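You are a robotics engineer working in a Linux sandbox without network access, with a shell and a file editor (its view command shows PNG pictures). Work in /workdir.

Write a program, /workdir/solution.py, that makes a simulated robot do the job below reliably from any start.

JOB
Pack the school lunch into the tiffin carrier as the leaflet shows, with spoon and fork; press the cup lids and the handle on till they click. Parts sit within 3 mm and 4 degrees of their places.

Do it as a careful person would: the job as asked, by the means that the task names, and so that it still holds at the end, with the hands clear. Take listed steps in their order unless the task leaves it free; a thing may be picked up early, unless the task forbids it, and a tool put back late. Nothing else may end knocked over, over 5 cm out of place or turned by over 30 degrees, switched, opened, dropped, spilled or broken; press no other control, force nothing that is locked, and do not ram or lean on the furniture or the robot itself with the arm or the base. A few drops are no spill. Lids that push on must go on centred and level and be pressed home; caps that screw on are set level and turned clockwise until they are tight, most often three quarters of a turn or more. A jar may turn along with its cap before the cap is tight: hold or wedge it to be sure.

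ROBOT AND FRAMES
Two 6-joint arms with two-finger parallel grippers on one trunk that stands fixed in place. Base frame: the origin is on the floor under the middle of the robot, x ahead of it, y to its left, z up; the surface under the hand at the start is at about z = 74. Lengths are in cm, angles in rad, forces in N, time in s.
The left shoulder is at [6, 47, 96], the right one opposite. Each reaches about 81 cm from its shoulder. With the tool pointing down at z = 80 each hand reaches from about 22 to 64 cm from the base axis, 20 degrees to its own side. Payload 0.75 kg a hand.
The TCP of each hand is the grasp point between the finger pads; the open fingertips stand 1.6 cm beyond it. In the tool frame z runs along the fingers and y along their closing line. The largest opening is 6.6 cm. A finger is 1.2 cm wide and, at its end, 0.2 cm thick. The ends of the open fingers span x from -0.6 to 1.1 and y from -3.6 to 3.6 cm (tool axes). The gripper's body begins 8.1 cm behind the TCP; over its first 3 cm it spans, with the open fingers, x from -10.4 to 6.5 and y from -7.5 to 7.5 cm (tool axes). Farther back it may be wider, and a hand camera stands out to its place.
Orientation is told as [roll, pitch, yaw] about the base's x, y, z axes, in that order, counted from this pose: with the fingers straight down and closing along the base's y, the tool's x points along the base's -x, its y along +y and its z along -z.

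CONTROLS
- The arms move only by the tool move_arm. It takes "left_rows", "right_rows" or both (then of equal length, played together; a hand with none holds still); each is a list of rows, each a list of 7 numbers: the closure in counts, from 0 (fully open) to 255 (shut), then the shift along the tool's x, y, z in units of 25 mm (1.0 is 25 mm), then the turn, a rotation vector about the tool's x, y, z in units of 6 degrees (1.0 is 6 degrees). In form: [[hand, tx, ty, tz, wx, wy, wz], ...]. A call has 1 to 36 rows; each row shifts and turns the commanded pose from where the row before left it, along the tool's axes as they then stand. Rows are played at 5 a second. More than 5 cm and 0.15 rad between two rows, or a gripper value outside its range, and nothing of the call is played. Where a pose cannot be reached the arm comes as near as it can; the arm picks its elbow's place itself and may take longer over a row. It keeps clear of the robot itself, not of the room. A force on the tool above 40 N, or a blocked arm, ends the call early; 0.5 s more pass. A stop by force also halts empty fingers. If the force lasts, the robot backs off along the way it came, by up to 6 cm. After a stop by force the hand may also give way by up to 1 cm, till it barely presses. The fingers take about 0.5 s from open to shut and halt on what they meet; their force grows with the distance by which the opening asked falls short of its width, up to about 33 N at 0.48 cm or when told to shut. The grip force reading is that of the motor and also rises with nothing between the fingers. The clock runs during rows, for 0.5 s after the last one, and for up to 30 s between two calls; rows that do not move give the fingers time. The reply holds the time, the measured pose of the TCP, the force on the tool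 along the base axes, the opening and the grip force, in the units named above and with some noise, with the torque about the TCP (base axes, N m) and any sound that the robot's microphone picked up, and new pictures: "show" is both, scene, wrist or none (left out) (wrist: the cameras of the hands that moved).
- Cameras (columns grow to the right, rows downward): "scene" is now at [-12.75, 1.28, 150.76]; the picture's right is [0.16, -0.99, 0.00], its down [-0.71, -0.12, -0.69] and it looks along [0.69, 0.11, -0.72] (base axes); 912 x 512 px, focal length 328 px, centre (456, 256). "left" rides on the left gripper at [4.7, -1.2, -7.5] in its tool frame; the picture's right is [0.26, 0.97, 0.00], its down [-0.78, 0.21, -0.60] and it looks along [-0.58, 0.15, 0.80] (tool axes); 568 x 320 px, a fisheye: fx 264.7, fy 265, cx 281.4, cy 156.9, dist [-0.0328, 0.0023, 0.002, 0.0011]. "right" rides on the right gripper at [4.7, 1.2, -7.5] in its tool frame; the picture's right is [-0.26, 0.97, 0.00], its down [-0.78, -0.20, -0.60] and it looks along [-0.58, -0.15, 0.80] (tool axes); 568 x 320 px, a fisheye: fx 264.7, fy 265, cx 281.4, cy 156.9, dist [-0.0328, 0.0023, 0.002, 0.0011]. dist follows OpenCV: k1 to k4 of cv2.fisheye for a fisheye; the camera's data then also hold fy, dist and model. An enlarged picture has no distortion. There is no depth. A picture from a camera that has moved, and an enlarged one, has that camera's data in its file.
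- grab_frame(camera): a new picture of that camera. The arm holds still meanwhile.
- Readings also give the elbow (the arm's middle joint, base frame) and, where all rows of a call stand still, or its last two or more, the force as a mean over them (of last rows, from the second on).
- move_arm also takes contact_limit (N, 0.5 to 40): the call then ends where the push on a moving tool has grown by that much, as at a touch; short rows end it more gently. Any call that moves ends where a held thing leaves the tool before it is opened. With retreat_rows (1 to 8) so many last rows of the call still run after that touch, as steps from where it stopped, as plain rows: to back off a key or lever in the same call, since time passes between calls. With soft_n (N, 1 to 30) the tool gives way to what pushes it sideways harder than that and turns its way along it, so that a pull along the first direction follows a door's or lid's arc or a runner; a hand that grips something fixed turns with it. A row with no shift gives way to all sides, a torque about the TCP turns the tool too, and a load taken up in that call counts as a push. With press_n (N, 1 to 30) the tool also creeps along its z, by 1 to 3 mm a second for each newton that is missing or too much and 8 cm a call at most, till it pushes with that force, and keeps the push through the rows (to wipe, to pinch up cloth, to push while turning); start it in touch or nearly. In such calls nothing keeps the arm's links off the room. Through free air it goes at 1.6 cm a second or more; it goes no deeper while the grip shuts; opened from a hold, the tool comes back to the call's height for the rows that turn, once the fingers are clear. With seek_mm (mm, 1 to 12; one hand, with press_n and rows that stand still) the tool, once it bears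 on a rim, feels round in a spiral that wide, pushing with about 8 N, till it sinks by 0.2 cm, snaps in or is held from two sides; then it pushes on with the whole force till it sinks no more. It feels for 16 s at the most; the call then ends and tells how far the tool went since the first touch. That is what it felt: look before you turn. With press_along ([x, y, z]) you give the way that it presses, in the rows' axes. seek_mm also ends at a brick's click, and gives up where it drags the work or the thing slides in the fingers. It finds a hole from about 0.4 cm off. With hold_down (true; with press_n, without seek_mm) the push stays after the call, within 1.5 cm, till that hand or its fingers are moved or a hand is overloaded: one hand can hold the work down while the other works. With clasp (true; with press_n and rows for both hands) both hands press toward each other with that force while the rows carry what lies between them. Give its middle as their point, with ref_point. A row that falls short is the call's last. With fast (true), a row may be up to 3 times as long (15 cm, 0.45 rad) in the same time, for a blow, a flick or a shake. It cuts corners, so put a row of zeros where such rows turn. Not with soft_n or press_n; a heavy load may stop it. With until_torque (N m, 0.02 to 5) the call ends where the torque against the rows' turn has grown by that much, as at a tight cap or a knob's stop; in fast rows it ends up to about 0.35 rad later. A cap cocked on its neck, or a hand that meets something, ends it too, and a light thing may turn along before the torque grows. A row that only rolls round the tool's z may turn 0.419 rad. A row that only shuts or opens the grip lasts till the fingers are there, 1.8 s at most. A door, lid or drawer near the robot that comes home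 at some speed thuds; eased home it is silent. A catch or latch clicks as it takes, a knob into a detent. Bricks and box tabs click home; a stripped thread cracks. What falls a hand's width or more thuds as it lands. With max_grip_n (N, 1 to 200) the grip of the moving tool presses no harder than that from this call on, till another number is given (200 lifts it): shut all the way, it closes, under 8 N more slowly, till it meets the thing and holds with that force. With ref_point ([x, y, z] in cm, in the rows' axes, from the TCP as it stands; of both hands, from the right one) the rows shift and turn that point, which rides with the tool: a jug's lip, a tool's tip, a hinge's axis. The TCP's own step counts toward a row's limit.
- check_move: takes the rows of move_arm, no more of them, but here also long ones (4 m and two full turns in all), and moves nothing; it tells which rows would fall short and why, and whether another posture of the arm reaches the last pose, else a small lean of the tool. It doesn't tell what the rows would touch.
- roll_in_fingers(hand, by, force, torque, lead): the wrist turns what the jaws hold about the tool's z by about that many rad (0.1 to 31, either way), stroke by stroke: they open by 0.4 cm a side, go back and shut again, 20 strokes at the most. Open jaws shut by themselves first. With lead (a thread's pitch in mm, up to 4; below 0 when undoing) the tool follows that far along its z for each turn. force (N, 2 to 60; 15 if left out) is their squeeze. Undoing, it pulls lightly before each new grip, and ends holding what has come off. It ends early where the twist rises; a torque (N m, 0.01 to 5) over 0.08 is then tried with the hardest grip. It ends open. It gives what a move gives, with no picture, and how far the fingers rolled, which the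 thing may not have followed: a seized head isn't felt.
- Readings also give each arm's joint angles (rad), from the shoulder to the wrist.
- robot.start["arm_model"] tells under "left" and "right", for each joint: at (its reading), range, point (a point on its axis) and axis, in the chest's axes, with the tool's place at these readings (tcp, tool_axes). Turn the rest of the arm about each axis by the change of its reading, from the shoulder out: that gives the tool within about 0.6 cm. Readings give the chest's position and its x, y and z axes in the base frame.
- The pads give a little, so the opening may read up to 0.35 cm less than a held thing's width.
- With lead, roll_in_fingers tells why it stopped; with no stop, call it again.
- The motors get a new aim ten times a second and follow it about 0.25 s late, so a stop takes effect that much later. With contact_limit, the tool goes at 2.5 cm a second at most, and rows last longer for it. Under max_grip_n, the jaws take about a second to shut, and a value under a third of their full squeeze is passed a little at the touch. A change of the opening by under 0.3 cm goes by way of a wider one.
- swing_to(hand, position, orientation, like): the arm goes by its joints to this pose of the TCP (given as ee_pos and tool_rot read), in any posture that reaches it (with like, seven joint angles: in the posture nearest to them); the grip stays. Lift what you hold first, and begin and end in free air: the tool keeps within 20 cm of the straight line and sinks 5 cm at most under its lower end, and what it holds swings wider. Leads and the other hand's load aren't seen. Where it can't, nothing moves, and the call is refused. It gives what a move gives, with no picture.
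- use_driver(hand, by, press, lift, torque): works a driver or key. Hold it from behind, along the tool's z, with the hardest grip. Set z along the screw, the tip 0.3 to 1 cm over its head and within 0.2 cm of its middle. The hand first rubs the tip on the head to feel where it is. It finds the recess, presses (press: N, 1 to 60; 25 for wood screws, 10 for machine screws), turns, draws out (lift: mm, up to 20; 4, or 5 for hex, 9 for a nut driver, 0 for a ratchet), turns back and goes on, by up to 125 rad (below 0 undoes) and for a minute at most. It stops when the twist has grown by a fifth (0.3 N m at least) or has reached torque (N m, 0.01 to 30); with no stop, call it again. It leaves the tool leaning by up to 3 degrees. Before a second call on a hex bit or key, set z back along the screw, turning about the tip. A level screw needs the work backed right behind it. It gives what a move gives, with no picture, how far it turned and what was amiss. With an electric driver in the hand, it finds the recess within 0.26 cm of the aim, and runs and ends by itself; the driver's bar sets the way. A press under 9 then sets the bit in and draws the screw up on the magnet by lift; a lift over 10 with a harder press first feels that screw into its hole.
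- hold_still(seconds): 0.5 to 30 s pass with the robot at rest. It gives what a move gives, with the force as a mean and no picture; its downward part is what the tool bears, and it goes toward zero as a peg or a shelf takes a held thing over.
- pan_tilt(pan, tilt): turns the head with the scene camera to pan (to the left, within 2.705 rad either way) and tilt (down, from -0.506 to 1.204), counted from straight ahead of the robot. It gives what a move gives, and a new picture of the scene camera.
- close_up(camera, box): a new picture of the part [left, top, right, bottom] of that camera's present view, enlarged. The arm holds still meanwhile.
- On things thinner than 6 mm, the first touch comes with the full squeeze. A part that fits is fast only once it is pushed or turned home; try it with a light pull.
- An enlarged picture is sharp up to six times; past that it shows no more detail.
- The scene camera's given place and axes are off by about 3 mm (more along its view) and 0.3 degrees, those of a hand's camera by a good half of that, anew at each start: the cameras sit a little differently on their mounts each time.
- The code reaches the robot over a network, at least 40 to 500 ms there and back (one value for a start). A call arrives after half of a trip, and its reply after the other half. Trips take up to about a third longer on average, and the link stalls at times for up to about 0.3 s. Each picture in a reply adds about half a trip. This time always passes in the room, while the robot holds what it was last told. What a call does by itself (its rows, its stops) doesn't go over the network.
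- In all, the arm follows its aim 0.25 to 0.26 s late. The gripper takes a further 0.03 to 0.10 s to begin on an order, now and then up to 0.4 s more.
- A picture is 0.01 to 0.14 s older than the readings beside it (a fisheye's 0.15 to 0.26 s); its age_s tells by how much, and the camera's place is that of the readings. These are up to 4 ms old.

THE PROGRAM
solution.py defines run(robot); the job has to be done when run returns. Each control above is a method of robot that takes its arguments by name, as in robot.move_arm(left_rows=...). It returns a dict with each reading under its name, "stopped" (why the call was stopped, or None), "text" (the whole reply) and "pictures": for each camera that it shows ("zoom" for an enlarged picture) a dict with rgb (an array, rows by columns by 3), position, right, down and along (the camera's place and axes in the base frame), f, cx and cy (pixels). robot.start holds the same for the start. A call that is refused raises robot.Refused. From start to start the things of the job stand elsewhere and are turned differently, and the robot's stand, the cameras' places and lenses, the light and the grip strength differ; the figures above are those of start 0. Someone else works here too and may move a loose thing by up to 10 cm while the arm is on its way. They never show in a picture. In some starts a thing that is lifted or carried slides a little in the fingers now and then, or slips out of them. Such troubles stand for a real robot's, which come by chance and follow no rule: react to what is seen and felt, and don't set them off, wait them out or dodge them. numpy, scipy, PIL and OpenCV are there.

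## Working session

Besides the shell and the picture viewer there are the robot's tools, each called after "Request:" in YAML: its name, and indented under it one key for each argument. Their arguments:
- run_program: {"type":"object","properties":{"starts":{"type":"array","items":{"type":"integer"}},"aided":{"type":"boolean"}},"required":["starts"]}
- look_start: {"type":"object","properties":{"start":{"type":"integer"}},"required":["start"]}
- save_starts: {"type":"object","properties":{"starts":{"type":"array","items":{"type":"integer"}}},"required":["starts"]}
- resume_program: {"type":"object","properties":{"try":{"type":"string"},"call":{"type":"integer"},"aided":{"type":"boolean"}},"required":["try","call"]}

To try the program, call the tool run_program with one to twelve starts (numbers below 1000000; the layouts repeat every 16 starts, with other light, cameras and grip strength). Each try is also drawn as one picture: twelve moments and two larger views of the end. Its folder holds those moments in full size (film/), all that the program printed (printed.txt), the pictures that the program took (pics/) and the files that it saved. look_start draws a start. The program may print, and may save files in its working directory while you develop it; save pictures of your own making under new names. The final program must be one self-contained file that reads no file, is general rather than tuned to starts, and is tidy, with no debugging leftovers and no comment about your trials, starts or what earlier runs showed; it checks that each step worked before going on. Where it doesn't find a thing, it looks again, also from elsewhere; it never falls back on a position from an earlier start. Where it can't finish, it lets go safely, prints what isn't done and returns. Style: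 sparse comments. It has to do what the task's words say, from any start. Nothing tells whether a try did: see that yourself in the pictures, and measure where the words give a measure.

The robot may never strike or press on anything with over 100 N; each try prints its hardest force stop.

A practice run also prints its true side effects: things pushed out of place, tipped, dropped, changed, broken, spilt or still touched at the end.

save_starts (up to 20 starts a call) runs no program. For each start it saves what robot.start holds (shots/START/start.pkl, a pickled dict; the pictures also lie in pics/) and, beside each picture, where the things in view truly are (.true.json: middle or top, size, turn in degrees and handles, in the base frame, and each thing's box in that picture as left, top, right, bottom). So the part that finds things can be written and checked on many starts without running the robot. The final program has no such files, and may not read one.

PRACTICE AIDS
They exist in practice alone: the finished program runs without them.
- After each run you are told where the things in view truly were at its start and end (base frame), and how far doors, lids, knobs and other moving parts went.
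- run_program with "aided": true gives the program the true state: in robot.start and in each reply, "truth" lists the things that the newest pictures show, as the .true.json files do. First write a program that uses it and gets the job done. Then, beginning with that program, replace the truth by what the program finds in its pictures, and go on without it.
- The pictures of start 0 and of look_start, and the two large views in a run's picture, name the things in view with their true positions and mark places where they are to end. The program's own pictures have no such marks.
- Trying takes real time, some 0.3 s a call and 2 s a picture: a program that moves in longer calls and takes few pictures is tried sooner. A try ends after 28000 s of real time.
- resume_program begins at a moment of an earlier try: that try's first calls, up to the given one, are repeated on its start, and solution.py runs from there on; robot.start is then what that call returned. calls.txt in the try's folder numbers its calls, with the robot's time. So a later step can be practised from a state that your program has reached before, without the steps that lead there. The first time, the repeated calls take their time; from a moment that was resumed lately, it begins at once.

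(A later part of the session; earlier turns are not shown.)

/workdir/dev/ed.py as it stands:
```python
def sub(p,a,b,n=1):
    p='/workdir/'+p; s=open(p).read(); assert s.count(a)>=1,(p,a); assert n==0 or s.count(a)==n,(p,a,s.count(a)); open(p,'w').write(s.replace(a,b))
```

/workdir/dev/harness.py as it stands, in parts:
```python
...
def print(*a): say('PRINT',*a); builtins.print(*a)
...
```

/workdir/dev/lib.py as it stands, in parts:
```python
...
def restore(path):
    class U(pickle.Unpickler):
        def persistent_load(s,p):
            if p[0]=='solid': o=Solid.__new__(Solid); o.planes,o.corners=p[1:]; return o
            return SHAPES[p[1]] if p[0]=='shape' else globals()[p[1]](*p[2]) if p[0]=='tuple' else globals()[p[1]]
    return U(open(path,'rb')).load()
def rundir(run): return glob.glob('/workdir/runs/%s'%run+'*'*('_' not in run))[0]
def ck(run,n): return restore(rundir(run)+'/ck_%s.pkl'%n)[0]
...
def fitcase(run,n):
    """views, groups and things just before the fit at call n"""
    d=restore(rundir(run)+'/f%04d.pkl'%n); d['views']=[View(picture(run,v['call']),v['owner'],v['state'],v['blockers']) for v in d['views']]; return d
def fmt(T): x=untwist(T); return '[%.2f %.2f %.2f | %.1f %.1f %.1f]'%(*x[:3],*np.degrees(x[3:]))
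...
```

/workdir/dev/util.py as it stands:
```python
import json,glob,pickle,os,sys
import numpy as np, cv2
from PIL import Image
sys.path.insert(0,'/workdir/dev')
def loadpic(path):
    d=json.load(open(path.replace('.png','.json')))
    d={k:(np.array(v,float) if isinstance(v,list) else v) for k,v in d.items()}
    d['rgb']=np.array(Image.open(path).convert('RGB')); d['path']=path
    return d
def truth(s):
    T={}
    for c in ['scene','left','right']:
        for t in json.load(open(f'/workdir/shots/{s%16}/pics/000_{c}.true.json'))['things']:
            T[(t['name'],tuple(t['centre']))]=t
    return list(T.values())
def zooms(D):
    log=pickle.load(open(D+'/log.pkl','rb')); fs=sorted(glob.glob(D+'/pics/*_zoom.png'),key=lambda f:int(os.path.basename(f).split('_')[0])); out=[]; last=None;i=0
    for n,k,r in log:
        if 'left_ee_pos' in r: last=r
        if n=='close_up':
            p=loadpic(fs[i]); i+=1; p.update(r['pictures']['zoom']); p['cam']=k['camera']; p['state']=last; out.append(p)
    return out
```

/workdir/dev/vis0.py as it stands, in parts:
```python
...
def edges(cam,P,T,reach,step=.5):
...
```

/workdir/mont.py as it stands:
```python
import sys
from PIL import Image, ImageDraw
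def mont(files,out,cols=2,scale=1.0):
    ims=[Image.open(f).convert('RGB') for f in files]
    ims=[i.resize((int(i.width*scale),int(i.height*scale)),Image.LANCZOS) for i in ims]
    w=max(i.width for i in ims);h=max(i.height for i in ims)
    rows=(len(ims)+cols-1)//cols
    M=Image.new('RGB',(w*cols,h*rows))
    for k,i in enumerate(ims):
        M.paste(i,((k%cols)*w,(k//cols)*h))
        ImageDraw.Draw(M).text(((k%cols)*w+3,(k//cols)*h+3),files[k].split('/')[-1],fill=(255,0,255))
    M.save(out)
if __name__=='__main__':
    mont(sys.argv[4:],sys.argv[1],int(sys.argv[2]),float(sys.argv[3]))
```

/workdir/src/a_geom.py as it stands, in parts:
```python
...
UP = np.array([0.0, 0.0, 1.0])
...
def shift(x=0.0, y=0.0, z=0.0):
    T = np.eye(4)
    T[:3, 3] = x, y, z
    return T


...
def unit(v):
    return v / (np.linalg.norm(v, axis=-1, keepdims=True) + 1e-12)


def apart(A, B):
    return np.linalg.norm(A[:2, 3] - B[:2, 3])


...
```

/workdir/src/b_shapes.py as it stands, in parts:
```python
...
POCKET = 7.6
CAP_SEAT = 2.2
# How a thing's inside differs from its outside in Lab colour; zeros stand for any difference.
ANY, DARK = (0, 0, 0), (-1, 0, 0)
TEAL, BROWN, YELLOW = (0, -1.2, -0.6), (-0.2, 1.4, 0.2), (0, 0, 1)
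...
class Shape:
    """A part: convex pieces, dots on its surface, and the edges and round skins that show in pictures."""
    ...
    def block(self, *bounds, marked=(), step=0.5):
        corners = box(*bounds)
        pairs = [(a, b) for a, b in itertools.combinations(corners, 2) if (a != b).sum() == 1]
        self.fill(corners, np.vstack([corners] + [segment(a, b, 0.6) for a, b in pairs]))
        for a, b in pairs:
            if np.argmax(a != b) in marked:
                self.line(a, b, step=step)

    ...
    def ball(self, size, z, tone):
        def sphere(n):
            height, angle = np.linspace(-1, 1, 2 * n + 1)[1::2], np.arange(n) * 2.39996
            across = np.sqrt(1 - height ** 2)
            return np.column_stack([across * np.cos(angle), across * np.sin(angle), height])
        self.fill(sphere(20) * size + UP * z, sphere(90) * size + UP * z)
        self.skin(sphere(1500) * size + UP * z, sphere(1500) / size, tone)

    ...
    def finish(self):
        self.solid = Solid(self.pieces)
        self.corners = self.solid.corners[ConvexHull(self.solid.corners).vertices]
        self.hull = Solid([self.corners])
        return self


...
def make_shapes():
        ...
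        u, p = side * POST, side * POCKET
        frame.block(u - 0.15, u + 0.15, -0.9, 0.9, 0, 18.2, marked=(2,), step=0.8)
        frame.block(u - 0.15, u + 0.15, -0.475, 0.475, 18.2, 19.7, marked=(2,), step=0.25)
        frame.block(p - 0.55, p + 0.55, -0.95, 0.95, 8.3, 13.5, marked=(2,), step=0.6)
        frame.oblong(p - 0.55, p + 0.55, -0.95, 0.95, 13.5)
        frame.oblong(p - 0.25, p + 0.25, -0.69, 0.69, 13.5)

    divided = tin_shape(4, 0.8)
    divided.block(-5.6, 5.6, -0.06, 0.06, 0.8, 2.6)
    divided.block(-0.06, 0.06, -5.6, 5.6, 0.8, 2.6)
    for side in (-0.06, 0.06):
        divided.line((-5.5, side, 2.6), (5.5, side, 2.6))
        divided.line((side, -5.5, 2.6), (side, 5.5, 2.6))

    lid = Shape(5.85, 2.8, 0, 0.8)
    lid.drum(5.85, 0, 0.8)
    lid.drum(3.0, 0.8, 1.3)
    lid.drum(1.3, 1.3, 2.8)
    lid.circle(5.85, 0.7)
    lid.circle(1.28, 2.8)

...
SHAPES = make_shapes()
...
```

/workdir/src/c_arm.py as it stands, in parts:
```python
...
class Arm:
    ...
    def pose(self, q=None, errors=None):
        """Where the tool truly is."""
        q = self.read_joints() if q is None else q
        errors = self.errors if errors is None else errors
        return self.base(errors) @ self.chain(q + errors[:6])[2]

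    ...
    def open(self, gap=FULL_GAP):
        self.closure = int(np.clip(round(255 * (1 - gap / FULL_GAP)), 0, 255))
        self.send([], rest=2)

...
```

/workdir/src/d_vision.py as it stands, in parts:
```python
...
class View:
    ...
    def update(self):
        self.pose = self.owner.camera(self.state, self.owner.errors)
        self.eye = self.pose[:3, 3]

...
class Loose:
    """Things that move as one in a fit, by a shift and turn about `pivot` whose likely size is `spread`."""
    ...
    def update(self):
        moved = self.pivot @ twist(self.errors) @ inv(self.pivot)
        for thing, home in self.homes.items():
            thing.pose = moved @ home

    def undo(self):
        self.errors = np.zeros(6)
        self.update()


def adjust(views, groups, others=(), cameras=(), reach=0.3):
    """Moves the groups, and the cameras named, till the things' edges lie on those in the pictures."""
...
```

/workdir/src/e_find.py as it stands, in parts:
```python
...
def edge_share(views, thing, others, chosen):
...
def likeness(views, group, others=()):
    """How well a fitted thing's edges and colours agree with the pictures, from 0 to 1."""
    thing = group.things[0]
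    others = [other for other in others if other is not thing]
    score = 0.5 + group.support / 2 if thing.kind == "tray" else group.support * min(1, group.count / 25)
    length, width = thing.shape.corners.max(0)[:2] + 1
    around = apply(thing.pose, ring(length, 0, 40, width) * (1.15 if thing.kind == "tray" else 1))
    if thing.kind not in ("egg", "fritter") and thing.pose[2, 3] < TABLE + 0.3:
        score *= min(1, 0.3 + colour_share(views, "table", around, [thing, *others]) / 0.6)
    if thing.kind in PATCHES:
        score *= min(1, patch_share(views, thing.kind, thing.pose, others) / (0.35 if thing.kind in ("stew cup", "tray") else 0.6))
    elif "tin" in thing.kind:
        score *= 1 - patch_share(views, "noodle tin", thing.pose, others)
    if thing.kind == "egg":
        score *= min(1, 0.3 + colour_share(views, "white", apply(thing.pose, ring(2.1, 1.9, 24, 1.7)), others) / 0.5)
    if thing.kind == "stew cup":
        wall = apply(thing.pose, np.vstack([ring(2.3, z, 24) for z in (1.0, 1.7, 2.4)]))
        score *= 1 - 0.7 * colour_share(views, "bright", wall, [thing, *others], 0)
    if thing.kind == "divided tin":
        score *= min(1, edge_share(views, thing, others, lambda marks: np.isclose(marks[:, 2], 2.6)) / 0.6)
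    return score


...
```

```bash
cd /workdir/runs; grep -n "CHECKPOINT" 018_start5/log.txt | cut -c1-100; awk '/PLACED divided/{f=1} f' 018_start5/log.txt | cut -c1-330 | head -70
```

```text
6:  27   91.3 CHECKPOINT 27 done 0 cpu 50 17:46 MB 478
33:  58  153.8 CHECKPOINT 58 done 1 cpu 57 17:48 MB 478
59:  84  191.8 CHECKPOINT 84 done 2 cpu 63 17:49 MB 478
86: 111  240.4 CHECKPOINT 111 done 3 cpu 69 17:51 MB 478
114: 141  289.1 CHECKPOINT 141 done 4 cpu 75 17:52 MB 478
141: 170  331.8 CHECKPOINT 170 done 5 cpu 83 17:53 MB 478
168: 198  388.6 CHECKPOINT 198 done 6 cpu 100 17:55 MB 478
199: 229  446.7 CHECKPOINT 229 done 7 cpu 116 17:57 MB 478
229: 266  512.3 CHECKPOINT 266 done 8 cpu 132 17:59 MB 478
257: 300  564.5 CHECKPOINT 300 done 9 cpu 138 18:01 MB 478
283: 328  635.6 CHECKPOINT 328 done 10 cpu 211 18:04 MB 478
310: 362  716.9 CHECKPOINT 362 done 10 cpu 252 18:07 MB 478
 300  564.5 PLACED divided tin True try 1
 300  564.5 TRUTH frame [57.6, 27.2, 83.8] yaw 175.0 tilt 0.0 mine [57.81 26.76] -4.5 | divided tin [ 0.01 -0.1 ] z[10.4 16. ] yaw -177 tilt 0 | plain tin [ 0.11 -0.09] z[ 5.4 11. ] yaw -39 tilt 0 | stew cup [-2.6  -0.13] z[6.2 9.3] yaw -51 tilt 0 | sauce cup [ 2.92 -0.05] z[6.2 9.3] yaw 140 tilt 0 | egg [ 0.12 -2.5 ] z[3.2 5.1]
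 300  564.5 CHECKPOINT 300 done 9 cpu 138 18:01 MB 478
 300  564.5 TAKE left fritter [48.12 42.06 74.05] lean 15 w 3.5/5.3
 304  600.3   fit f0304 cam [0.08 0.01 0.16 | -0.2 -0.2 0.0]
 305  603.9   move z5.6 [-0.07 -0.11 0.17 | -0.1 -0.2 -0.1] F [-9.0, 1.4, 2.5]
 307  603.9   fit f0307 cam [0.04 0.02 -0.05 | -0.0 0.0 0.0] fritter 0.75/106 [0.00 0.04 -0.07 | 0.0 -0.0 0.0]
 307  603.9   settle True 0 [-0.06 -0.11 0.03 | -0.2 -0.2 -0.1]
 308  606.9   move z2.5 [-0.15 0.01 -0.21 | -0.0 -0.0 -0.1] F [1.5, -0.4, 2.0]
 310  609.2   settle True 2 [0.08 -0.03 -0.02 | -0.2 -0.7 0.0]
 311  612.1   shut 3.4 7.5
 312  614.5   move z9.0 [-0.12 0.01 -0.17 | -0.1 -0.1 -0.1] F [-0.3, -0.7, -4.5]
 314  614.5   fit f0314 cam [-0.01 -0.06 0.05 | 0.0 -0.0 -0.0] fritter 0.80/81 [0.07 -0.01 -0.03 | -0.0 0.1 -0.0]
 314  614.5   grip off [0.13 0.01 0.10 | 0.0 -0.2 0.1] gap 3.4
 314  614.5 PUT fritter [60.29 28.76 85.2 ] way [4.01 0.   1.  ]
 317  622.5   fit f0317 cam [0.02 -0.18 0.02 | -0.1 -0.1 0.1] fritter 0.86/59 [0.10 -0.03 0.08 | 0.1 0.1 0.0] frame 0.66/660 [-0.13 -0.03 0.00 | 0.0 -0.0 0.3]
 318  625.0   settle True 1 [-0.06 -0.07 -0.10 | -0.5 -0.6 -0.1]
 319  627.4   move z15.6 [-0.02 -0.02 -0.24 | -0.0 0.1 -0.3] F [1.6, -0.2, 2.4]
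 319  627.4   settle True 0 [-0.02 -0.03 -0.25 | -0.0 0.1 -0.3]
 321  627.4   fit f0321 cam [0.01 -0.04 0.06 | 0.0 -0.1 0.1] fritter 0.82/57 [-0.01 -0.01 0.08 | 0.1 0.1 0.0] frame 0.73/684 [-0.01 -0.00 0.00 | -0.0 -0.0 0.0]
 322  629.8   move z14.9 [0.02 -0.03 -0.16 | -0.2 0.0 -0.1] F [0.9, -0.6, 2.8]
 324  632.1   settle True 2 [0.03 -0.04 0.06 | -0.2 -0.1 -0.1]
 324  632.1   lower True (0, 0)
 326  635.6   move z18.0 [0.07 -0.10 0.10 | 0.0 -0.4 -0.2] F [0.0, -0.5, -4.6]
 328  635.6   fit f0328 cam [-0.00 0.04 -0.06 | 0.0 -0.0 0.3] frame 0.67/796 [0.04 -0.06 0.00 | 0.0 0.0 -0.5] fritter 0.64/77 [-0.05 -0.03 -0.03 | 0.0 0.0 0.0]
 328  635.6   error fritter [-0.05  0.13 -0.03] aside 0.14 h -0.03 lean 0.0 yaw 0.0
 328  635.6 PLACED fritter True try 1
 328  635.6 TRUTH frame [57.6, 27.2, 83.8] yaw 175.0 tilt 0.0 mine [57.83 26.69] -4.9 | divided tin [ 0.01 -0.1 ] z[10.4 16. ] yaw -178 tilt 0 | fritter [2.12 2.19] z[11.2 14.1] yaw -35 tilt 0 | plain tin [ 0.11 -0.09] z[ 5.4 11. ] yaw -39 tilt 0 | stew cup [-2.6  -0.13] z[6.2 9.3] yaw -51 tilt 0 | sauce cup [ 2.92 -0.05] z[6.2 
 328  635.6 CHECKPOINT 328 done 10 cpu 211 18:04 MB 478
 328  635.6 TAKE left fritter [29.32 57.23 74.15] lean 8 w 3.5/5.3
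 332  674.4   fit f0332 cam [0.03 -0.06 -0.04 | 0.1 0.0 -0.0]
 333  678.0   move z6.0 [0.24 0.11 0.03 | 0.3 -0.3 -0.2] F [-4.4, -2.2, 2.8]
 335  678.0   fit f0335 cam [0.02 0.01 -0.01 | -0.0 0.0 0.0] fritter 0.71/102 [-0.03 -0.03 0.07 | 0.0 -0.0 0.0]
 336  680.0   settle True 1 [-0.11 -0.04 -0.29 | 0.1 0.6 -0.1]
 337  682.1   move z2.9 [0.41 0.06 0.19 | 0.0 -0.4 -0.1] F [0.1, -1.3, 2.3]
 338  683.3   settle True 1 [0.01 -0.03 -0.03 | -0.1 0.8 -0.1]
 339  686.2   shut 3.35 7.8
 340  688.5   move z9.4 [0.09 -0.03 0.04 | 0.0 -0.1 0.1] F [0.0, 0.3, -4.6]
 342  688.5   fit f0342 cam [-0.03 -0.09 0.08 | 0.0 -0.0 -0.0] fritter 0.87/70 [0.09 -0.08 0.07 | -0.0 -0.1 -0.0]
 342  688.5   grip off [0.08 -0.02 -0.01 | 0.3 0.7 -0.0] gap 3.35
 342  688.5 PUT fritter [56.01 29.1  85.2 ] way [5.76 0.   1.  ]
 345  696.7   fit f0345 cam [0.04 0.05 0.12 | -0.1 0.1 0.3] fritter 0.77/70 [-0.10 0.08 0.06 | -0.2 -0.2 0.0] frame 0.61/906 [-0.10 -0.08 0.00 | -0.0 -0.0 -0.2]
 350  703.8   settle True 5 [-0.02 -0.03 -0.06 | -0.2 -0.4 -0.1]
 351  706.3   move z15.6 [0.14 -0.05 0.58 | -0.1 -0.5 0.2] F [4.4, -0.9, 1.8]
 355  710.9   settle True 4 [-0.03 -0.01 -0.09 | 0.1 0.3 -0.0]
 357  710.9   fit f0357 cam [0.09 -0.01 0.03 | 0.1 0.0 -0.1] fritter 0.74/57 [0.00 0.07 0.06 | -0.1 0.0 0.0] frame 0.65/869 [0.00 -0.02 0.00 | 0.0 -0.0 -0.4]
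 358  713.6   move z15.0 [0.00 -0.02 0.06 | 0.1 -0.1 0.2] F [3.3, -1.4, 2.3]
 358  713.6   settle True 0 [0.01 -0.02 0.05 | 0.1 -0.1 0.2]
 358  713.6   lower True (0, 0)
 360  716.9   move z18.2 [-0.21 0.00 -0.23 | 0.0 -0.1 0.1] F [-14.9, 6.6, -1.5]
 362  716.9   fit f0362 cam [-0.09 0.02 0.01 | -0.1 0.0 0.2] frame 0.63/880 [0.00 0.02 0.00 | -0.0 -0.0 0.3] fritter 0.66/61 [0.03 -0.05 0.00 | 0.0 -0.0 0.0] fritter 0.63/73 [0.24 -0.04 -0.05 | -0.0 0.0 -0.0]
 362  716.9   error fritter [-0.09  0.11  0.  ] aside 0.14 h 0.00 lean 0.0 yaw 0.0
 362  716.9   error fritter [ 0.2  -0.16 -0.05] aside 0.26 h -0.05 lean 0.0 yaw 0.0
 362  716.9 PLACED fritter False try 1
 362  716.9 TRUTH frame [57.6, 27.2, 83.8] yaw 175.0 tilt 0.0 mine [57.88 26.67] -5.3 | divided tin [ 0.01 -0.1 ] z[10.4 16. ] yaw -178 tilt 0 | fritter [-1.88  1.94] z[11.2 14.1] yaw 53 tilt 0 | fritter [2.12 2.19] z[11.2 14.1] yaw -35 tilt 0 | plain tin [ 0.01 -0.1 ] z[ 5.4 11. ] yaw -39 tilt 0 | stew cup [-2.6  -0.13] z[6.2 9
 362  716.9 CHECKPOINT 362 done 10 cpu 252 18:07 MB 478
 362  716.9 PRINT Stopping: the fritter is out of reach
 363  733.2 PRINT left: ['fritter', 'fritter', 'fritter', 'lid', 'handle', 'spoon', 'fork']
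 364  733.2 TRUTH frame [57.6, 27.2, 83.8] yaw 175.0 tilt 0.0 mine [57.88 26.67] -5.3 | divided tin [ 0.01 -0.1 ] z[10.4 16. ] yaw -178 tilt 0 | fritter [-1.88  1.94] z[11.2 14.1] yaw 53 tilt 0 | fritter [2.12 2.19] z[11.2 14.1] yaw -35 tilt 0 | plain tin [ 0.01 -0.1 ] z[ 5.4 11. ] yaw -39 tilt 0 | stew cup [-2.6  -0.13] z[6.2 9
```

```bash
cd /workdir/runs; grep -E "PLACED|REPLY|PRINT|FIND" 018_start3/log.txt | cut -c1-200;  awk '/PLACED divided/{f=1} f' 018_start3/log.txt | grep -E "TAKE|PUT|error|TRUTH|lower|grip off" | cut -c1-380 | head -60
```

```text
  57  150.3 PLACED noodle tin True try 1
  87  190.6 PLACED egg True try 1
 114  233.1 PLACED egg True try 1
 146  282.6 PLACED plain tin True try 1
 172  321.8 PLACED sauce cup True try 1
 196  364.1 PLACED stew cup True try 1
 222  411.4 REPLY move_arm None heard: snap
 227  415.7 PLACED cup lid True try 1
 274  538.3 REPLY move_arm None heard: snap
 280  544.0 PLACED cup lid True try 2
 311  591.0 PLACED divided tin True try 1
 337  658.5 PLACED fritter True try 1
 362  725.0 PLACED fritter False try 1
 390  766.7 PLACED fritter True try 2
 418  832.2 PLACED fritter True try 1
 445  883.2 PLACED fritter False try 1
 446  883.2 FIND fritter True [55.   19.98 85.2 ] -> [49.62 23.99 86.61]
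 452  911.2 PRINT Trying again: the fritter is not where it was.
 455  915.4 FIND fritter True [49.8  23.98 86.61] -> [53.75 19.37 86.61]
 461  937.9 PRINT Trying again: the fritter is not where it was.
 464  942.4 FIND fritter True [53.64 19.34 86.61] -> [55.19 19.98 85.26]
 490  987.2 PLACED fritter True try 4
 491  987.2 FIND fritter True [55.22 24.15 85.2 ] -> [49.98 24.24 86.39]
 502 1028.5 PRINT Trying again: the fritter is not between the fingers.
 511 1048.9 PRINT Trying again: the fritter is not where it was.
 514 1052.8 FIND fritter True [50.25 24.17 85.8 ] -> [52.12 18.75 88.02]
 522 1084.3 PRINT Trying again: the fritter is not where it was.
 525 1087.3 FIND fritter True [52.   18.78 88.02] -> [49.54 23.91 86.49]
 537 1128.9 PRINT Trying again: the fritter is not between the fingers.
 544 1148.9 FIND frame True [53.16 22.04 74.  ] -> [53.96 20.84 74.  ]
 544 1148.9 PRINT Trying again: something has been moved.
 550 1168.3 PRINT Trying again: the fritter is not where it was.
 552 1172.7 PRINT Stopping: the fritter does not get to its place
 553 1178.1 PRINT left: ['fritter', 'fritter', 'lid', 'handle', 'spoon', 'fork']
 311  591.0 TRUTH frame [53.0, 22.5, 83.8] yaw -90.0 tilt 0.0 mine [52.91 22.08] -90.3 | divided tin [0.2 0.1] z[10.4 16. ] yaw -178 tilt 0 | plain tin [0.1 0.1] z[ 5.4 11. ] yaw 90 tilt 0 | stew cup [-2.7  0.1] z[6.2 9.3] yaw 63 tilt 0 | sauce cup [ 2.8 -0.1] z[6.2 9.3] yaw 85 tilt 0 | egg [0.1 2.6] z[3.2 5.1] yaw -1 tilt 0
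 311  591.0 TAKE left fritter [38.03 48.51 73.97] lean 15 w 3.5/5.3
 323  639.2   grip off [-0.21 0.02 -0.17 | -0.1 -0.7 -0.3] gap 3.4
 323  639.2 PUT fritter [55.38 19.91 85.2 ] way [3.67 0.   1.  ]
 333  655.2   lower True (0, 0)
 337  658.5   error fritter [-0.14  0.03 -0.01] aside 0.14 h -0.01 lean 0.0 yaw 0.0
 337  658.5 TRUTH frame [53.0, 22.5, 83.8] yaw -90.0 tilt 0.0 mine [52.86 22.06] -90.4 | divided tin [ 0.2 -0.1] z[10.4 16. ] yaw -180 tilt 0 | fritter [2.2 2.1] z[11.2 14.1] yaw 155 tilt 0 | plain tin [0.2 0. ] z[ 5.4 11. ] yaw 89 tilt 0 | stew cup [-2.7  0.1] z[6.2 9.3] yaw 62 tilt 0 | sauce cup [ 2.8 -0.2] z[6.2 9.3] yaw 84 tilt 0
 337  658.5 TAKE left fritter [28.74 44.47 73.81] lean 15 w 3.5/5.3
 349  704.3   grip off [-0.14 0.07 -0.40 | -0.1 -1.0 -0.5] gap 3.42
 349  704.3 PUT fritter [55.17 24.21 85.2 ] way [5.76 0.   1.  ]
 358  721.8   lower True (0, 0)
 362  725.0   error fritter [-0.15 -0.   -0.06] aside 0.15 h -0.06 lean 0.0 yaw 0.0
 362  725.0   error fritter [ 0.12  0.24 -0.02] aside 0.26 h -0.02 lean 0.0 yaw 0.0
 362  725.0 TRUTH frame [53.0, 22.5, 83.8] yaw -90.0 tilt 0.0 mine [52.88 22.07] -90.0 | divided tin [ 0.1 -0.2] z[10.4 16. ] yaw -179 tilt 0 | fritter [-1.9  2.3] z[11.2 14.1] yaw -12 tilt 0 | fritter [2.1 2. ] z[11.2 14.1] yaw 156 tilt 0 | plain tin [ 0.1 -0.1] z[ 5.4 11. ] yaw 89 tilt 0 | stew cup [-2.7  0. ] z[6.2 9.3] yaw 63 tilt 0
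 362  725.0 TAKE left fritter [55.29 24.13 85.18] lean 22 w 3.4/3.9
 377  752.3   grip off [0.36 0.01 -0.36 | 0.1 -1.4 0.2] gap 3.21
 377  752.3 PUT fritter [55.11 24.24 85.2 ] way [5.93 0.   1.4 ]
 386  763.4   lower True (0, 0)
 390  766.7   error fritter [-0.1  -0.04 -0.  ] aside 0.11 h -0.00 lean 0.0 yaw 0.0
 390  766.7   error fritter [-0.05 -0.02 -0.04] aside 0.05 h -0.04 lean 0.0 yaw 0.0
 390  766.7 TRUTH frame [53.0, 22.5, 83.8] yaw -90.0 tilt 0.0 mine [52.86 22.07] -90.4 | divided tin [ 0.1 -0.2] z[10.4 16. ] yaw -179 tilt 0 | fritter [-2.2  2. ] z[11.2 14.1] yaw -2 tilt 0 | fritter [2.1 2. ] z[11.2 14.1] yaw 156 tilt 0 | plain tin [ 0.1 -0.1] z[ 5.4 11. ] yaw 89 tilt 0 | stew cup [-2.7  0. ] z[6.2 9.3] yaw 63 tilt 0
 390  766.7 TAKE left fritter [32.46 37.89 74.34] lean 15 w 3.5/5.3
 406  813.5   grip off [0.01 0.04 0.12 | 1.5 0.7 0.4] gap 3.37
 406  813.5 PUT fritter [50.75 19.87 85.2 ] way [4.01 0.   1.  ]
 414  828.9   lower True (0, 0)
 418  832.2   error fritter [-0.11  0.   -0.02] aside 0.11 h -0.02 lean 0.0 yaw 0.0
 418  832.2   error fritter [-0.07  0.04 -0.03] aside 0.08 h -0.03 lean 0.0 yaw 0.0
 418  832.2   error fritter [-0.07  0.01 -0.05] aside 0.07 h -0.05 lean 0.0 yaw 0.0
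 418  832.2 TRUTH frame [53.0, 22.5, 83.8] yaw -90.0 tilt 0.0 mine [52.85 22.07] -90.1 | divided tin [ 0.1 -0.2] z[10.4 16. ] yaw -179 tilt 0 | fritter [-2.2  2.1] z[11.2 14.1] yaw -2 tilt 0 | fritter [ 2.2 -2.3] z[11.2 14.1] yaw -26 tilt 0 | fritter [2.1 2.1] z[11.2 14.1] yaw 156 tilt 0 | plain tin [ 0.1 -0.1] z[ 5.4 11. ] yaw 89 tilt 0
 418  832.2 TAKE left fritter [32.6  59.93 73.82] lean 15 w 3.5/5.3
 430  861.4   grip off [0.09 0.07 -0.32 | -0.2 0.1 0.3] gap 3.39
 430  861.4 PUT fritter [50.77 24.26 85.2 ] way [1.75 0.   1.  ]
 441  879.9   lower True (0, 0)
 445  883.2   error fritter [ 0.04 -0.12  0.01] aside 0.12 h 0.01 lean 0.0 yaw 0.0
 445  883.2   error fritter [ 0.03 -0.02 -0.02] aside 0.03 h -0.02 lean 0.0 yaw 0.0
 445  883.2   error fritter [-0.06 -0.16  0.01] aside 0.17 h 0.01 lean 0.0 yaw 0.0
 445  883.2   error fritter [-0.22  0.14 -0.01] aside 0.26 h -0.01 lean 0.0 yaw 0.0
 445  883.2 TRUTH frame [53.0, 22.5, 83.8] yaw -90.0 tilt 0.0 mine [53.   22.08] -89.0 | divided tin [0.2 0.1] z[10.4 16. ] yaw -180 tilt 0 | fritter [-2.1  2.3] z[11.2 14.1] yaw -2 tilt 0 | fritter [ 2.2 -2.1] z[11.2 14.1] yaw -26 tilt 0 | fritter [2.2 2.3] z[11.2 14.1] yaw 155 tilt 0 | fritter [-2.3 -2. ] z[11.2 14.1] yaw 67 tilt 0
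 446  883.2 TAKE left fritter [49.62 23.99 86.61] lean 22 w 3.5/5.3
 454  915.4 TRUTH frame [53.0, 22.5, 83.8] yaw -90.0 tilt 0.0 mine [53.19 22.08] -88.9 | divided tin [0.2 0.1] z[10.4 16. ] yaw -180 tilt 0 | fritter [-2.1  2.3] z[11.2 14.1] yaw -2 tilt 0 | fritter [ 2.2 -2.1] z[11.2 14.1] yaw -26 tilt 0 | fritter [2.2 2.3] z[11.2 14.1] yaw 155 tilt 0 | fritter [-2.3 -2. ] z[11.2 14.1] yaw 67 tilt 0
 455  915.4 TAKE left fritter [53.75 19.37 86.61] lean 30 w 3.5/5.3
 463  942.4 TRUTH frame [53.0, 22.5, 83.8] yaw -90.0 tilt 0.0 mine [53.19 22.06] -91.3 | divided tin [0.2 0.1] z[10.4 16. ] yaw -180 tilt 0 | fritter [-2.1  2.3] z[11.2 14.1] yaw -2 tilt 0 | fritter [ 2.2 -2.1] z[11.2 14.1] yaw -26 tilt 0 | fritter [2.2 2.3] z[11.2 14.1] yaw 155 tilt 0 | fritter [-2.3 -2. ] z[11.2 14.1] yaw 67 tilt 0
 464  942.4 TAKE left fritter [55.19 19.98 85.26] lean 22 w 3.4/5.2
 479  972.5   grip off [0.11 -0.05 -0.04 | -0.5 -0.6 0.3] gap 2.96
 479  972.5 PUT fritter [55.33 19.81 85.2 ] way [1.57 0.   0.  ]
 486  983.9   lower True (0, 0)
 490  987.2   error fritter [ 0.05 -0.09 -0.02] aside 0.10 h -0.02 lean 0.0 yaw 0.0
 490  987.2   error fritter [-0.15 -0.08 -0.04] aside 0.17 h -0.04 lean 0.0 yaw 0.0
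 490  987.2   error fritter [ 0.07 -0.06 -0.02] aside 0.09 h -0.02 lean 0.0 yaw 0.0
 490  987.2 TRUTH frame [53.0, 22.5, 83.8] yaw -90.0 tilt 0.0 mine [53.   22.04] -91.6 | divided tin [0.2 0.1] z[10.4 16. ] yaw -179 tilt 0 | fritter [-2.1  2.2] z[11.2 14.1] yaw -2 tilt 0 | fritter [ 2.3 -2.2] z[11.2 14.1] yaw -25 tilt 0 | fritter [2.4 2.1] z[11.2 14.1] yaw 154 tilt 0 | fritter [-2.2 -2.1] z[11.2 14.1] yaw 68 tilt 0
 491  987.2 TAKE left fritter [49.98 24.24 86.39] lean 15 w 3.5/5.3
 505 1033.4 TRUTH frame [53.0, 22.4, 83.8] yaw -90.0 tilt 0.0 mine [53.12 22.05] -89.7 | divided tin [0.1 0.1] z[10.4 16. ] yaw -179 tilt 0 | fritter [-2.2  2.2] z[11.2 14.1] yaw -2 tilt 0 | fritter [ 2.2 -2.1] z[11.2 14.1] yaw -25 tilt 0 | fritter [2.3 2.1] z[11.2 14.1] yaw 154 tilt 0 | fritter [-2.3 -2. ] z[11.2 14.1] yaw 68 tilt 0
 505 1033.4 TAKE left fritter [50.21 24.2  85.8 ] lean 22 w 3.5/5.3
 513 1052.8 TRUTH frame [53.0, 22.4, 83.8] yaw -90.0 tilt 0.0 mine [53.18 22.04] -89.2 | divided tin [0.1 0.1] z[10.4 16. ] yaw -179 tilt 0 | fritter [-2.2  2.2] z[11.2 14.1] yaw -2 tilt 0 | fritter [ 2.2 -2.1] z[11.2 14.1] yaw -25 tilt 0 | fritter [2.3 2.1] z[11.2 14.1] yaw 154 tilt 0 | fritter [-2.3 -2. ] z[11.2 14.1] yaw 68 tilt 0
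 514 1052.8 TAKE left fritter [52.12 18.75 88.02] lean 22 w 3.5/5.3
 524 1087.3 TRUTH frame [53.0, 22.4, 83.8] yaw -90.0 tilt 0.0 mine [53.18 22.03] -91.2 | divided tin [0.1 0.1] z[10.4 16. ] yaw -179 tilt 0 | fritter [-2.2  2.2] z[11.2 14.1] yaw -2 tilt 0 | fritter [ 2.2 -2.1] z[11.2 14.1] yaw -25 tilt 0 | fritter [2.3 2.1] z[11.2 14.1] yaw 154 tilt 0 | fritter [-2.3 -2. ] z[11.2 14.1] yaw 68 tilt 0
 525 1087.3 TAKE left fritter [49.54 23.91 86.49] lean 15 w 3.5/5.3
 540 1133.5 TRUTH frame [54.0, 21.2, 83.8] yaw -91.0 tilt 0.0 mine [53.16 22.04] -89.4 | divided tin [0.2 0. ] z[10.4 16. ] yaw 175 tilt 0 | fritter [-1.54  2.27] z[11.2 14.1] yaw -14 tilt 0 | fritter [ 1.95 -2.77] z[11.2 14.1] yaw -33 tilt 0 | fritter [2.67 1.65] z[11.2 14.1] yaw 147 tilt 0 | fritter [-2.67 -1.95] z[11.2 14.1] yaw 58 tilt 0
 540 1133.5 TAKE left fritter [49.43 23.88 86.58] lean 15 w 3.5/5.3
 544 1148.9 TRUTH frame [54.0, 21.2, 83.8] yaw -91.0 tilt 0.0 mine [53.96 20.84] -92.3 | divided tin [0.2 0. ] z[10.4 16. ] yaw 175 tilt 0 | fritter [-1.54  2.27] z[11.2 14.1] yaw -14 tilt 0 | fritter [ 1.95 -2.77] z[11.2 14.1] yaw -33 tilt 0 | fritter [2.67 1.65] z[11.2 14.1] yaw 147 tilt 0 | fritter [-2.67 -1.95] z[11.2 14.1] yaw 58 tilt 0
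```

```bash
cd /workdir; grep -E "fit f0(418|445|490|433|437|438)" runs/018_start3/log.txt | cut -c1-500; python3 mont.py pics/a.png 1 1.0 runs/018_start3/f0418.jpg runs/018_start3/f0445.jpg runs/018_start5/f0362.jpg
```

```text
 418  832.2   fit f0418 cam [-0.05 0.01 0.09 | -0.1 -0.1 0.0] frame 0.65/978 [0.00 0.01 0.00 | -0.0 0.0 -0.0] fritter 0.80/45 [-0.02 -0.05 -0.02 | 0.0 -0.0 0.0] fritter 0.50/72 [-0.04 0.06 -0.03 | -0.0 0.0 -0.0] fritter 0.70/70 [0.04 -0.07 -0.05 | 0.0 0.0 0.0]
 433  869.7   fit f0433 cam [0.01 -0.10 0.05 | -0.1 -0.1 -0.1] fritter 0.72/67 [0.02 -0.02 0.25 | 0.0 -0.1 -0.0] frame 0.63/917 [0.01 -0.12 0.00 | -0.0 0.0 -0.3]
 437  874.4   fit f0437 cam [0.04 -0.05 0.05 | -0.2 -0.1 -0.1] fritter 0.71/52 [-0.01 0.03 0.02 | -0.0 -0.0 0.0] frame 0.69/861 [-0.01 0.00 0.00 | 0.0 0.0 -0.1]
 445  883.2   fit f0445 cam [-0.01 -0.05 0.03 | 0.1 -0.0 0.3] frame 0.59/991 [-0.01 0.18 0.00 | 0.0 0.0 1.4] fritter 0.36/83 [-0.12 -0.05 0.01 | 0.0 0.0 0.0] fritter 0.52/48 [0.01 0.07 -0.02 | -0.0 -0.0 0.0] fritter 0.66/50 [-0.09 0.00 0.01 | -0.0 0.0 0.0] fritter 0.73/74 [0.28 0.14 -0.01 | 0.0 0.0 0.0]
 490  987.2   fit f0490 cam [-0.04 0.09 0.07 | -0.3 0.0 -0.0] frame 0.60/882 [0.01 -0.01 0.00 | 0.0 -0.0 -0.2] fritter 0.60/89 [-0.11 -0.07 -0.02 | 0.0 -0.0 0.0] fritter 0.36/89 [-0.12 -0.11 -0.04 | -0.0 -0.0 0.0] fritter 0.73/56 [-0.15 0.04 -0.02 | -0.0 -0.0 -0.0]
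```

View /workdir/pics/a.png

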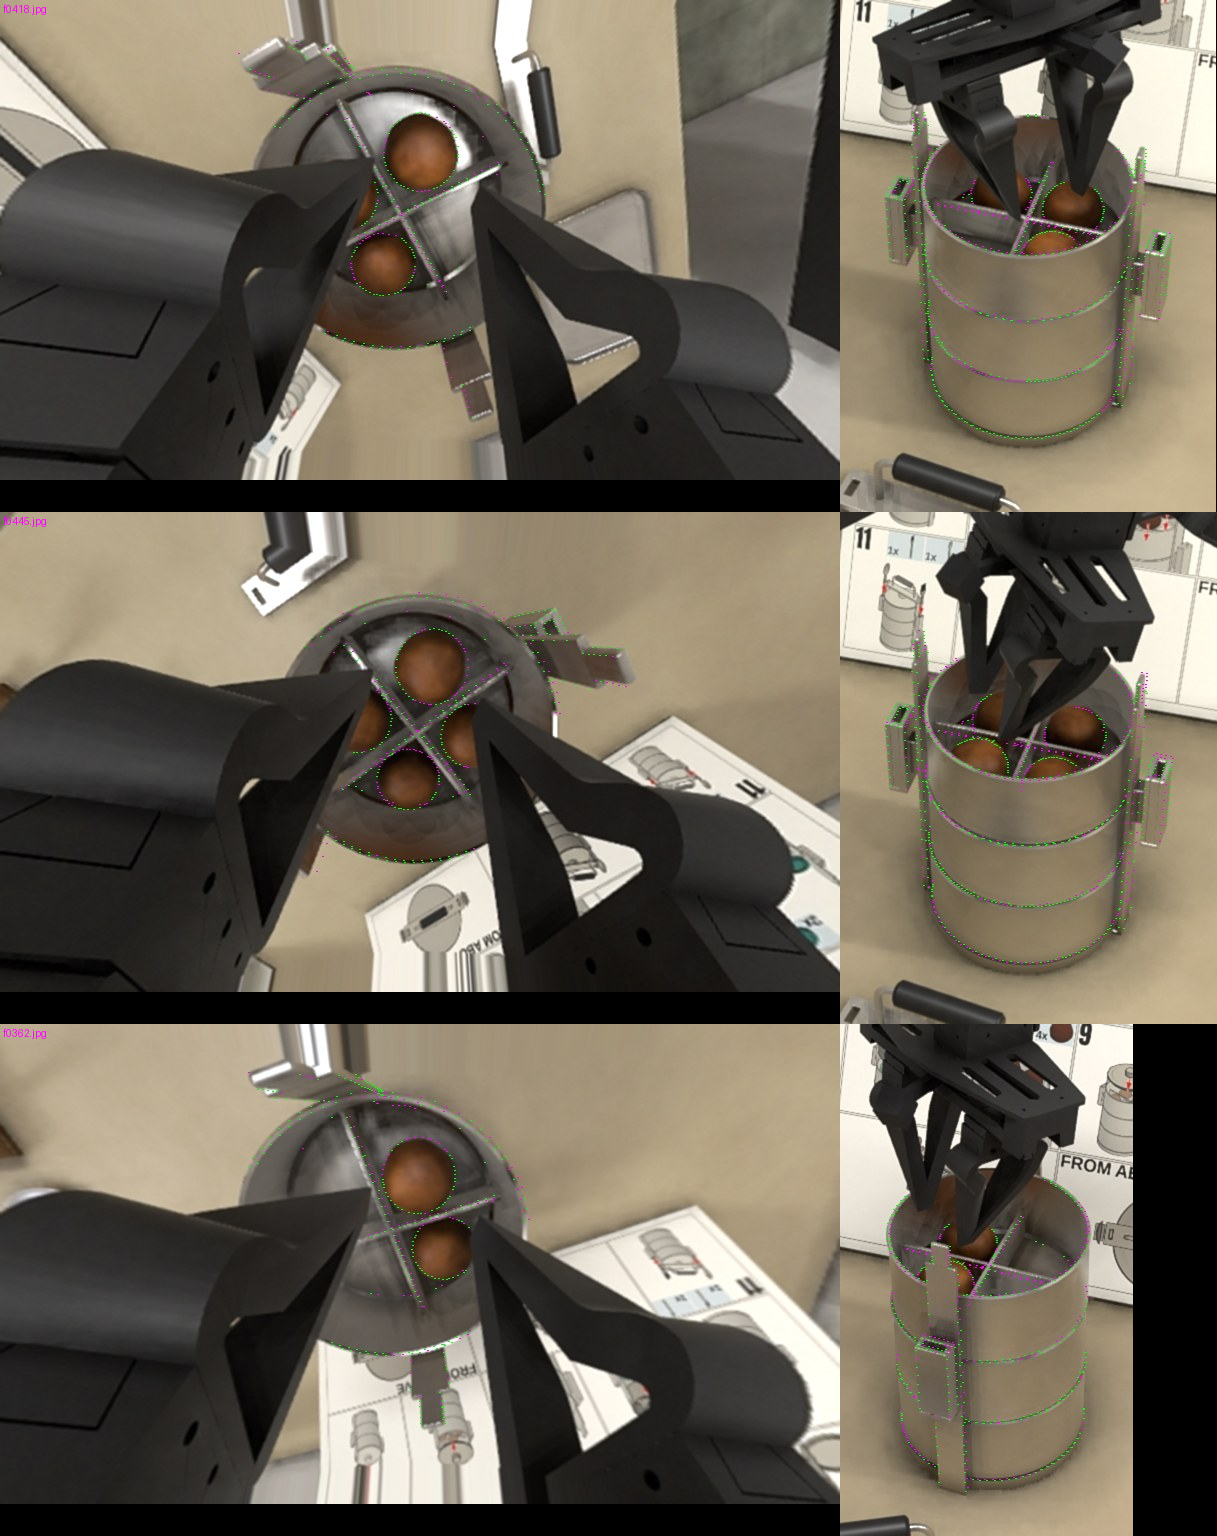

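```bash
cd /workdir/dev; export OMP_NUM_THREADS=1 OPENBLAS_NUM_THREADS=1; cat > t40.py <<'E'
from lib import *
for run,ns in (('018_start3',(311,337,362,418,445)),('018_start5',(300,328,362))):
  for n in ns:
    out=[]
    for h in (2.4,2.6,2.8,3.0,3.2,3.4,3.6,3.8):
        d=fitcase(run,n); tin=[t for t in d['things'] if t.kind=='divided tin'][0]
        sh=copy.copy(SHAPES['divided tin']); e=sh.edges.copy(); e[np.isclose(e[:,2],2.6),2]=h; sh.edges=e; tin.shape=sh; tin.packed=False
        fr=[t for t in d['things'] if t.kind=='frame'][0]
        gs=[Loose([fr],[.2,.2,0,0,0,.03]),Loose([tin],[.2,.2,0,0,0,.05])]
        adjust(d['views'],gs,d['things'],[d['views'][0].owner],0.3)
        out.append('%.1f:%.2f/%.2f'%(h,*[edge_share([v],tin,d['things'],lambda m:np.isclose(m[:,2],h)) for v in d['views']]))
    print(run,n,*out,'| frame %.2f'%gs[0].support,fmt(fr.pose),fmt(inv(fr.pose)@tin.pose))
E
python3 t40.py
cat > t41.py <<'E'
from lib import *
import re
for run in ('018_start3','018_start5'):
    L=open(rundir(run)+'/log.txt').read().splitlines()
    fits=[int(l.split()[0]) for l in L if '  fit ' in l]
    for i,l in enumerate(L):
        if 'PLACED fritter' in l:
            n=int(l.split()[0]); j=ck(run,n); d=restore(rundir(run)+'/f%04d.pkl'%n)
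            g=d['groups'][1:]; now=[p for p in j.places if p.kind=='fritter' and p.thing]
            T=d['tool']
            for p in now:
                if apart(p.pose,T@shift(z=j.left.hold.back))<1.5:
                    e=p.thing.pose[:3,3]-p.pose[:3,3]; y=unit(T[:3,1]*[1,1,0]); x=np.cross(y,-UP)
                    print(run,n,'err along tool x %.2f y %.2f'%(e@x,e@y),'lean %.0f'%np.degrees(np.arcsin(T[:3,2]@x)),'roll %.1f'%np.degrees(T[2,1]),'frame coords',(inv(p.pose)@p.thing.pose)[:2,3],p.offset[:2,3],'x in frame',p.pose[:3,:3].T@x)
E
python3 t41.py
```

```text
018_start3 311 2.4:0.08/0.40 2.6:0.49/0.14 2.8:0.68/0.41 3.0:0.72/0.67 3.2:0.65/0.69 3.4:0.39/0.41 3.6:0.19/0.24 3.8:0.23/0.17 | frame 0.75 [52.90 22.07 74.00 | 0.0 -0.0 -90.6] [0.12 0.08 10.40 | -0.0 0.0 88.5]
018_start3 337 2.4:0.56/0.11 2.6:0.54/0.43 2.8:0.66/0.84 3.0:0.67/0.86 3.2:0.55/0.74 3.4:0.47/0.43 3.6:0.44/0.28 3.8:0.42/0.25 | frame 0.84 [52.85 22.08 74.00 | 0.0 -0.0 -90.3] [0.16 -0.13 10.40 | -0.0 0.0 92.5]
018_start3 362 2.4:0.65/0.07 2.6:0.79/0.55 2.8:0.69/0.75 3.0:0.87/0.80 3.2:0.79/0.75 3.4:0.65/0.42 3.6:0.62/0.36 3.8:0.61/0.32 | frame 0.83 [52.88 22.08 74.00 | 0.0 -0.0 -90.0] [0.13 -0.17 10.40 | -0.0 0.0 91.7]
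018_start3 418 2.4:0.51/0.07 2.6:0.60/0.46 2.8:0.67/0.65 3.0:0.70/0.84 3.2:0.71/0.78 3.4:0.60/0.47 3.6:0.54/0.37 3.8:0.45/0.28 | frame 0.81 [52.85 22.07 74.00 | 0.0 -0.0 -90.4] [0.11 -0.16 10.40 | -0.0 0.0 91.8]
018_start3 445 2.4:0.54/0.19 2.6:0.70/0.34 2.8:0.54/0.64 3.0:0.70/0.70 3.2:0.78/0.86 3.4:0.55/0.38 3.6:0.66/0.35 3.8:0.58/0.21 | frame 0.83 [52.88 22.09 74.00 | 0.0 -0.0 -90.2] [0.15 0.10 10.40 | -0.0 0.0 91.5]
018_start5 300 2.4:0.35/0.21 2.6:0.62/0.32 2.8:0.54/0.75 3.0:0.85/0.96 3.2:0.57/0.80 3.4:0.78/0.67 3.6:0.56/0.30 3.8:0.34/0.27 | frame 0.76 [57.81 26.75 74.00 | 0.0 -0.0 -4.6] [-0.13 -0.14 10.40 | 0.0 0.0 91.6]
018_start5 328 2.4:0.58/0.00 2.6:0.69/0.28 2.8:0.74/0.64 3.0:0.95/0.90 3.2:0.74/0.74 3.4:0.72/0.62 3.6:0.56/0.30 3.8:0.52/0.23 | frame 0.74 [57.76 26.64 74.00 | 0.0 -0.0 -5.3] [0.02 -0.06 10.40 | 0.0 0.0 91.9]
018_start5 362 2.4:0.65/0.05 2.6:0.57/0.44 2.8:0.59/0.80 3.0:0.81/0.94 3.2:0.59/0.87 3.4:0.60/0.68 3.6:0.65/0.39 3.8:0.54/0.21 | frame 0.78 [57.81 26.67 74.00 | 0.0 -0.0 -5.2] [-0.04 -0.13 10.40 | 0.0 0.0 92.1]
018_start3 337 err along tool x -0.10 y -0.10 lean 15 roll -0.1 frame coords [-0.14  0.03] [2.18 2.18] x in frame [0.87 0.5  0.  ]
018_start3 362 err along tool x 0.02 y 0.26 lean 16 roll -0.2 frame coords [0.12 0.24] [-2.18  2.18] x in frame [-0.86  0.51  0.  ]
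018_start3 390 err along tool x -0.03 y 0.04 lean -20 roll 0.3 frame coords [-0.05 -0.02] [-2.18  2.18] x in frame [ 0.87 -0.49  0.  ]
018_start3 418 err along tool x -0.06 y 0.04 lean 14 roll 2.2 frame coords [-0.07  0.01] [ 2.18 -2.18] x in frame [ 0.77 -0.64  0.  ]
018_start3 445 err along tool x 0.08 y 0.25 lean 15 roll -0.5 frame coords [-0.22  0.14] [-2.18 -2.18] x in frame [-0.77 -0.63  0.  ]
018_start3 490 err along tool x 0.02 y -0.10 lean -24 roll -3.3 frame coords [ 0.05 -0.09] [2.18 2.18] x in frame [-0.74 -0.68  0.  ]
018_start5 328 err along tool x 0.05 y -0.14 lean 15 roll -0.3 frame coords [-0.05  0.13] [2.18 2.18] x in frame [0.76 0.65 0.  ]
018_start5 362 err along tool x -0.26 y -0.04 lean 8 roll 0.1 frame coords [ 0.2  -0.16] [-2.18  2.18] x in frame [-0.86  0.51  0.  ]
```

```bash
cd /workdir/dev; export OMP_NUM_THREADS=1 OPENBLAS_NUM_THREADS=1; python3 - <<'E'
from ed import sub
sub('src/b_shapes.py','0.8, 2.6)\n    divided.block(-0.06, 0.06, -5.6, 5.6, 0.8, 2.6)','0.8, DIVIDER)\n    divided.block(-0.06, 0.06, -5.6, 5.6, 0.8, DIVIDER)')
sub('src/b_shapes.py','(-5.5, side, 2.6), (5.5, side, 2.6)','(-5.5, side, DIVIDER), (5.5, side, DIVIDER)')
sub('src/b_shapes.py','(side, -5.5, 2.6), (side, 5.5, 2.6)','(side, -5.5, DIVIDER), (side, 5.5, DIVIDER)')
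sub('src/b_shapes.py','CAP_SEAT = 2.2\n','CAP_SEAT = 2.2\nDIVIDER = 3.0\n')
sub('src/e_find.py','np.isclose(marks[:, 2], 2.6)','np.isclose(marks[:, 2], DIVIDER)')
E
cat > t42.py <<'E'
from lib import *
cases=[]
for run in ('018_start3','018_start5'):
    for l in open(rundir(run)+'/log.txt'):
        if '  fit ' in l and 'fritter' in l and int(l.split()[0])<446: cases.append((run,int(l.split()[0]),l))
print([t for t in truth(3) if 'fritter' in t['name']][:2])
def mk(a,c,tone):
    s=Shape(1.75,2.9,0); s.ball(np.array([a,a,c]),1.45,tone); return s.finish()
opts=[(1.75,1.45,BROWN),(1.7,1.45,BROWN),(1.7,1.4,BROWN),(1.75,1.45,(-0.6,1.0,0.2)),(1.75,1.45,(-0.3,1,0.6)),(1.75,1.45,(0,1.2,0.6)),(1.75,1.45,ANY)]
S=[mk(*o) for o in opts]; print(opts)
for run,n,l in cases:
    d0=fitcase(run,n); views=d0['views']
    gs=d0['groups']; fg=[g for g in gs if g.things[0].kind=='fritter']
    if len(gs)>6 or fg[0].spread[3]>1e-3: continue
    out=[]
    for s in S:
        for g in gs: g.undo()
        views[0].owner.errors[:]=0; views[0].update()
        for g in fg: g.things[0].shape=s; g.spread=np.array([.3,.3,.4,1e-5,1e-5,1e-5])
        adjust(views,gs,d0['things'],[views[0].owner],0.3)
        out.append('%.2f/%.2f'%(np.mean([g.things[0].pose[2,3] for g in fg])-74,np.mean([g.support for g in fg])))
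    p=fg[0].things[0].pose[:3,3]; tr=[t['foot_top_z'][0]-74 for t in d0['truth'] if 'fritter' in t['name'] and np.hypot(*(t['centre'][:2]-p[:2]))<1.5]
    print(run,n,np.round(tr,2),*out)
E
python3 t42.py
```

```text
[{'name': 'sweet rice fritter', 'centre': [28.8, 44.6, 75.4], 'size': [3.5, 3.5, 2.9], 'yaw': 18.0, 'tilt': 0, 'foot_top_z': [74.0, 76.9]}, {'name': 'sweet rice fritter', 'centre': [32.6, 38.1, 75.9], 'size': [3.5, 3.5, 2.9], 'yaw': 105.0, 'tilt': 2, 'foot_top_z': [74.4, 77.4], 'box': [506, -25, 542, 18]}]
[(1.75, 1.45, (-0.2, 1.4, 0.2)), (1.7, 1.45, (-0.2, 1.4, 0.2)), (1.7, 1.4, (-0.2, 1.4, 0.2)), (1.75, 1.45, (-0.6, 1.0, 0.2)), (1.75, 1.45, (-0.3, 1, 0.6)), (1.75, 1.45, (0, 1.2, 0.6)), (1.75, 1.45, (0, 0, 0))]
018_start3 318 [0.4] 0.12/0.80 0.34/0.85 0.34/0.78 0.10/0.76 0.12/0.78 0.08/0.80 0.18/0.80
018_start3 337 [11.2] 11.14/0.62 11.23/0.64 11.23/0.61 11.19/0.65 11.13/0.61 11.12/0.41 11.18/0.73
018_start3 344 [0.] -0.23/0.83 0.04/0.76 0.05/0.76 -0.24/0.81 -0.24/0.81 -0.23/0.88 -0.15/0.82
018_start3 362 [11.2] 11.14/0.56 11.23/0.63 11.26/0.63 11.12/0.69 11.12/0.62 11.07/0.47 11.13/0.76
018_start3 368 [11.2] 11.06/0.72 11.16/0.63 11.20/0.64 11.07/0.67 11.06/0.73 11.08/0.63 11.13/0.65
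018_start3 390 [11.2] 11.11/0.63 11.20/0.68 11.23/0.70 11.13/0.71 11.09/0.68 11.10/0.59 11.13/0.70
018_start3 397 [0.4] 0.17/0.78 0.52/0.89 0.50/0.88 0.16/0.71 0.17/0.78 0.19/0.78 0.21/0.86
018_start3 418 [11.2] 11.10/0.71 11.24/0.77 11.27/0.75 11.10/0.77 11.10/0.74 11.17/0.63 11.17/0.72
018_start3 425 [0.] -0.37/0.89 -0.25/0.85 -0.26/0.84 -0.38/0.89 -0.39/0.87 -0.35/0.86 -0.39/0.89
018_start3 445 [11.2] 11.18/0.60 11.31/0.65 11.30/0.67 11.16/0.60 11.18/0.66 11.30/0.56 11.24/0.63
018_start5 307 [0.] -0.21/0.75 0.06/0.72 0.09/0.73 -0.20/0.72 -0.21/0.75 -0.23/0.82 -0.11/0.77
018_start5 328 [11.2] 11.14/0.70 11.21/0.75 11.23/0.75 11.20/0.66 11.14/0.73 11.14/0.43 11.21/0.75
018_start5 335 [-0.2] 0.19/0.71 0.44/0.77 0.46/0.74 0.19/0.65 0.21/0.75 0.19/0.82 0.26/0.83
018_start5 362 [11.2] 11.08/0.73 11.23/0.79 11.24/0.81 11.10/0.72 11.08/0.78 11.02/0.67 11.18/0.75
```

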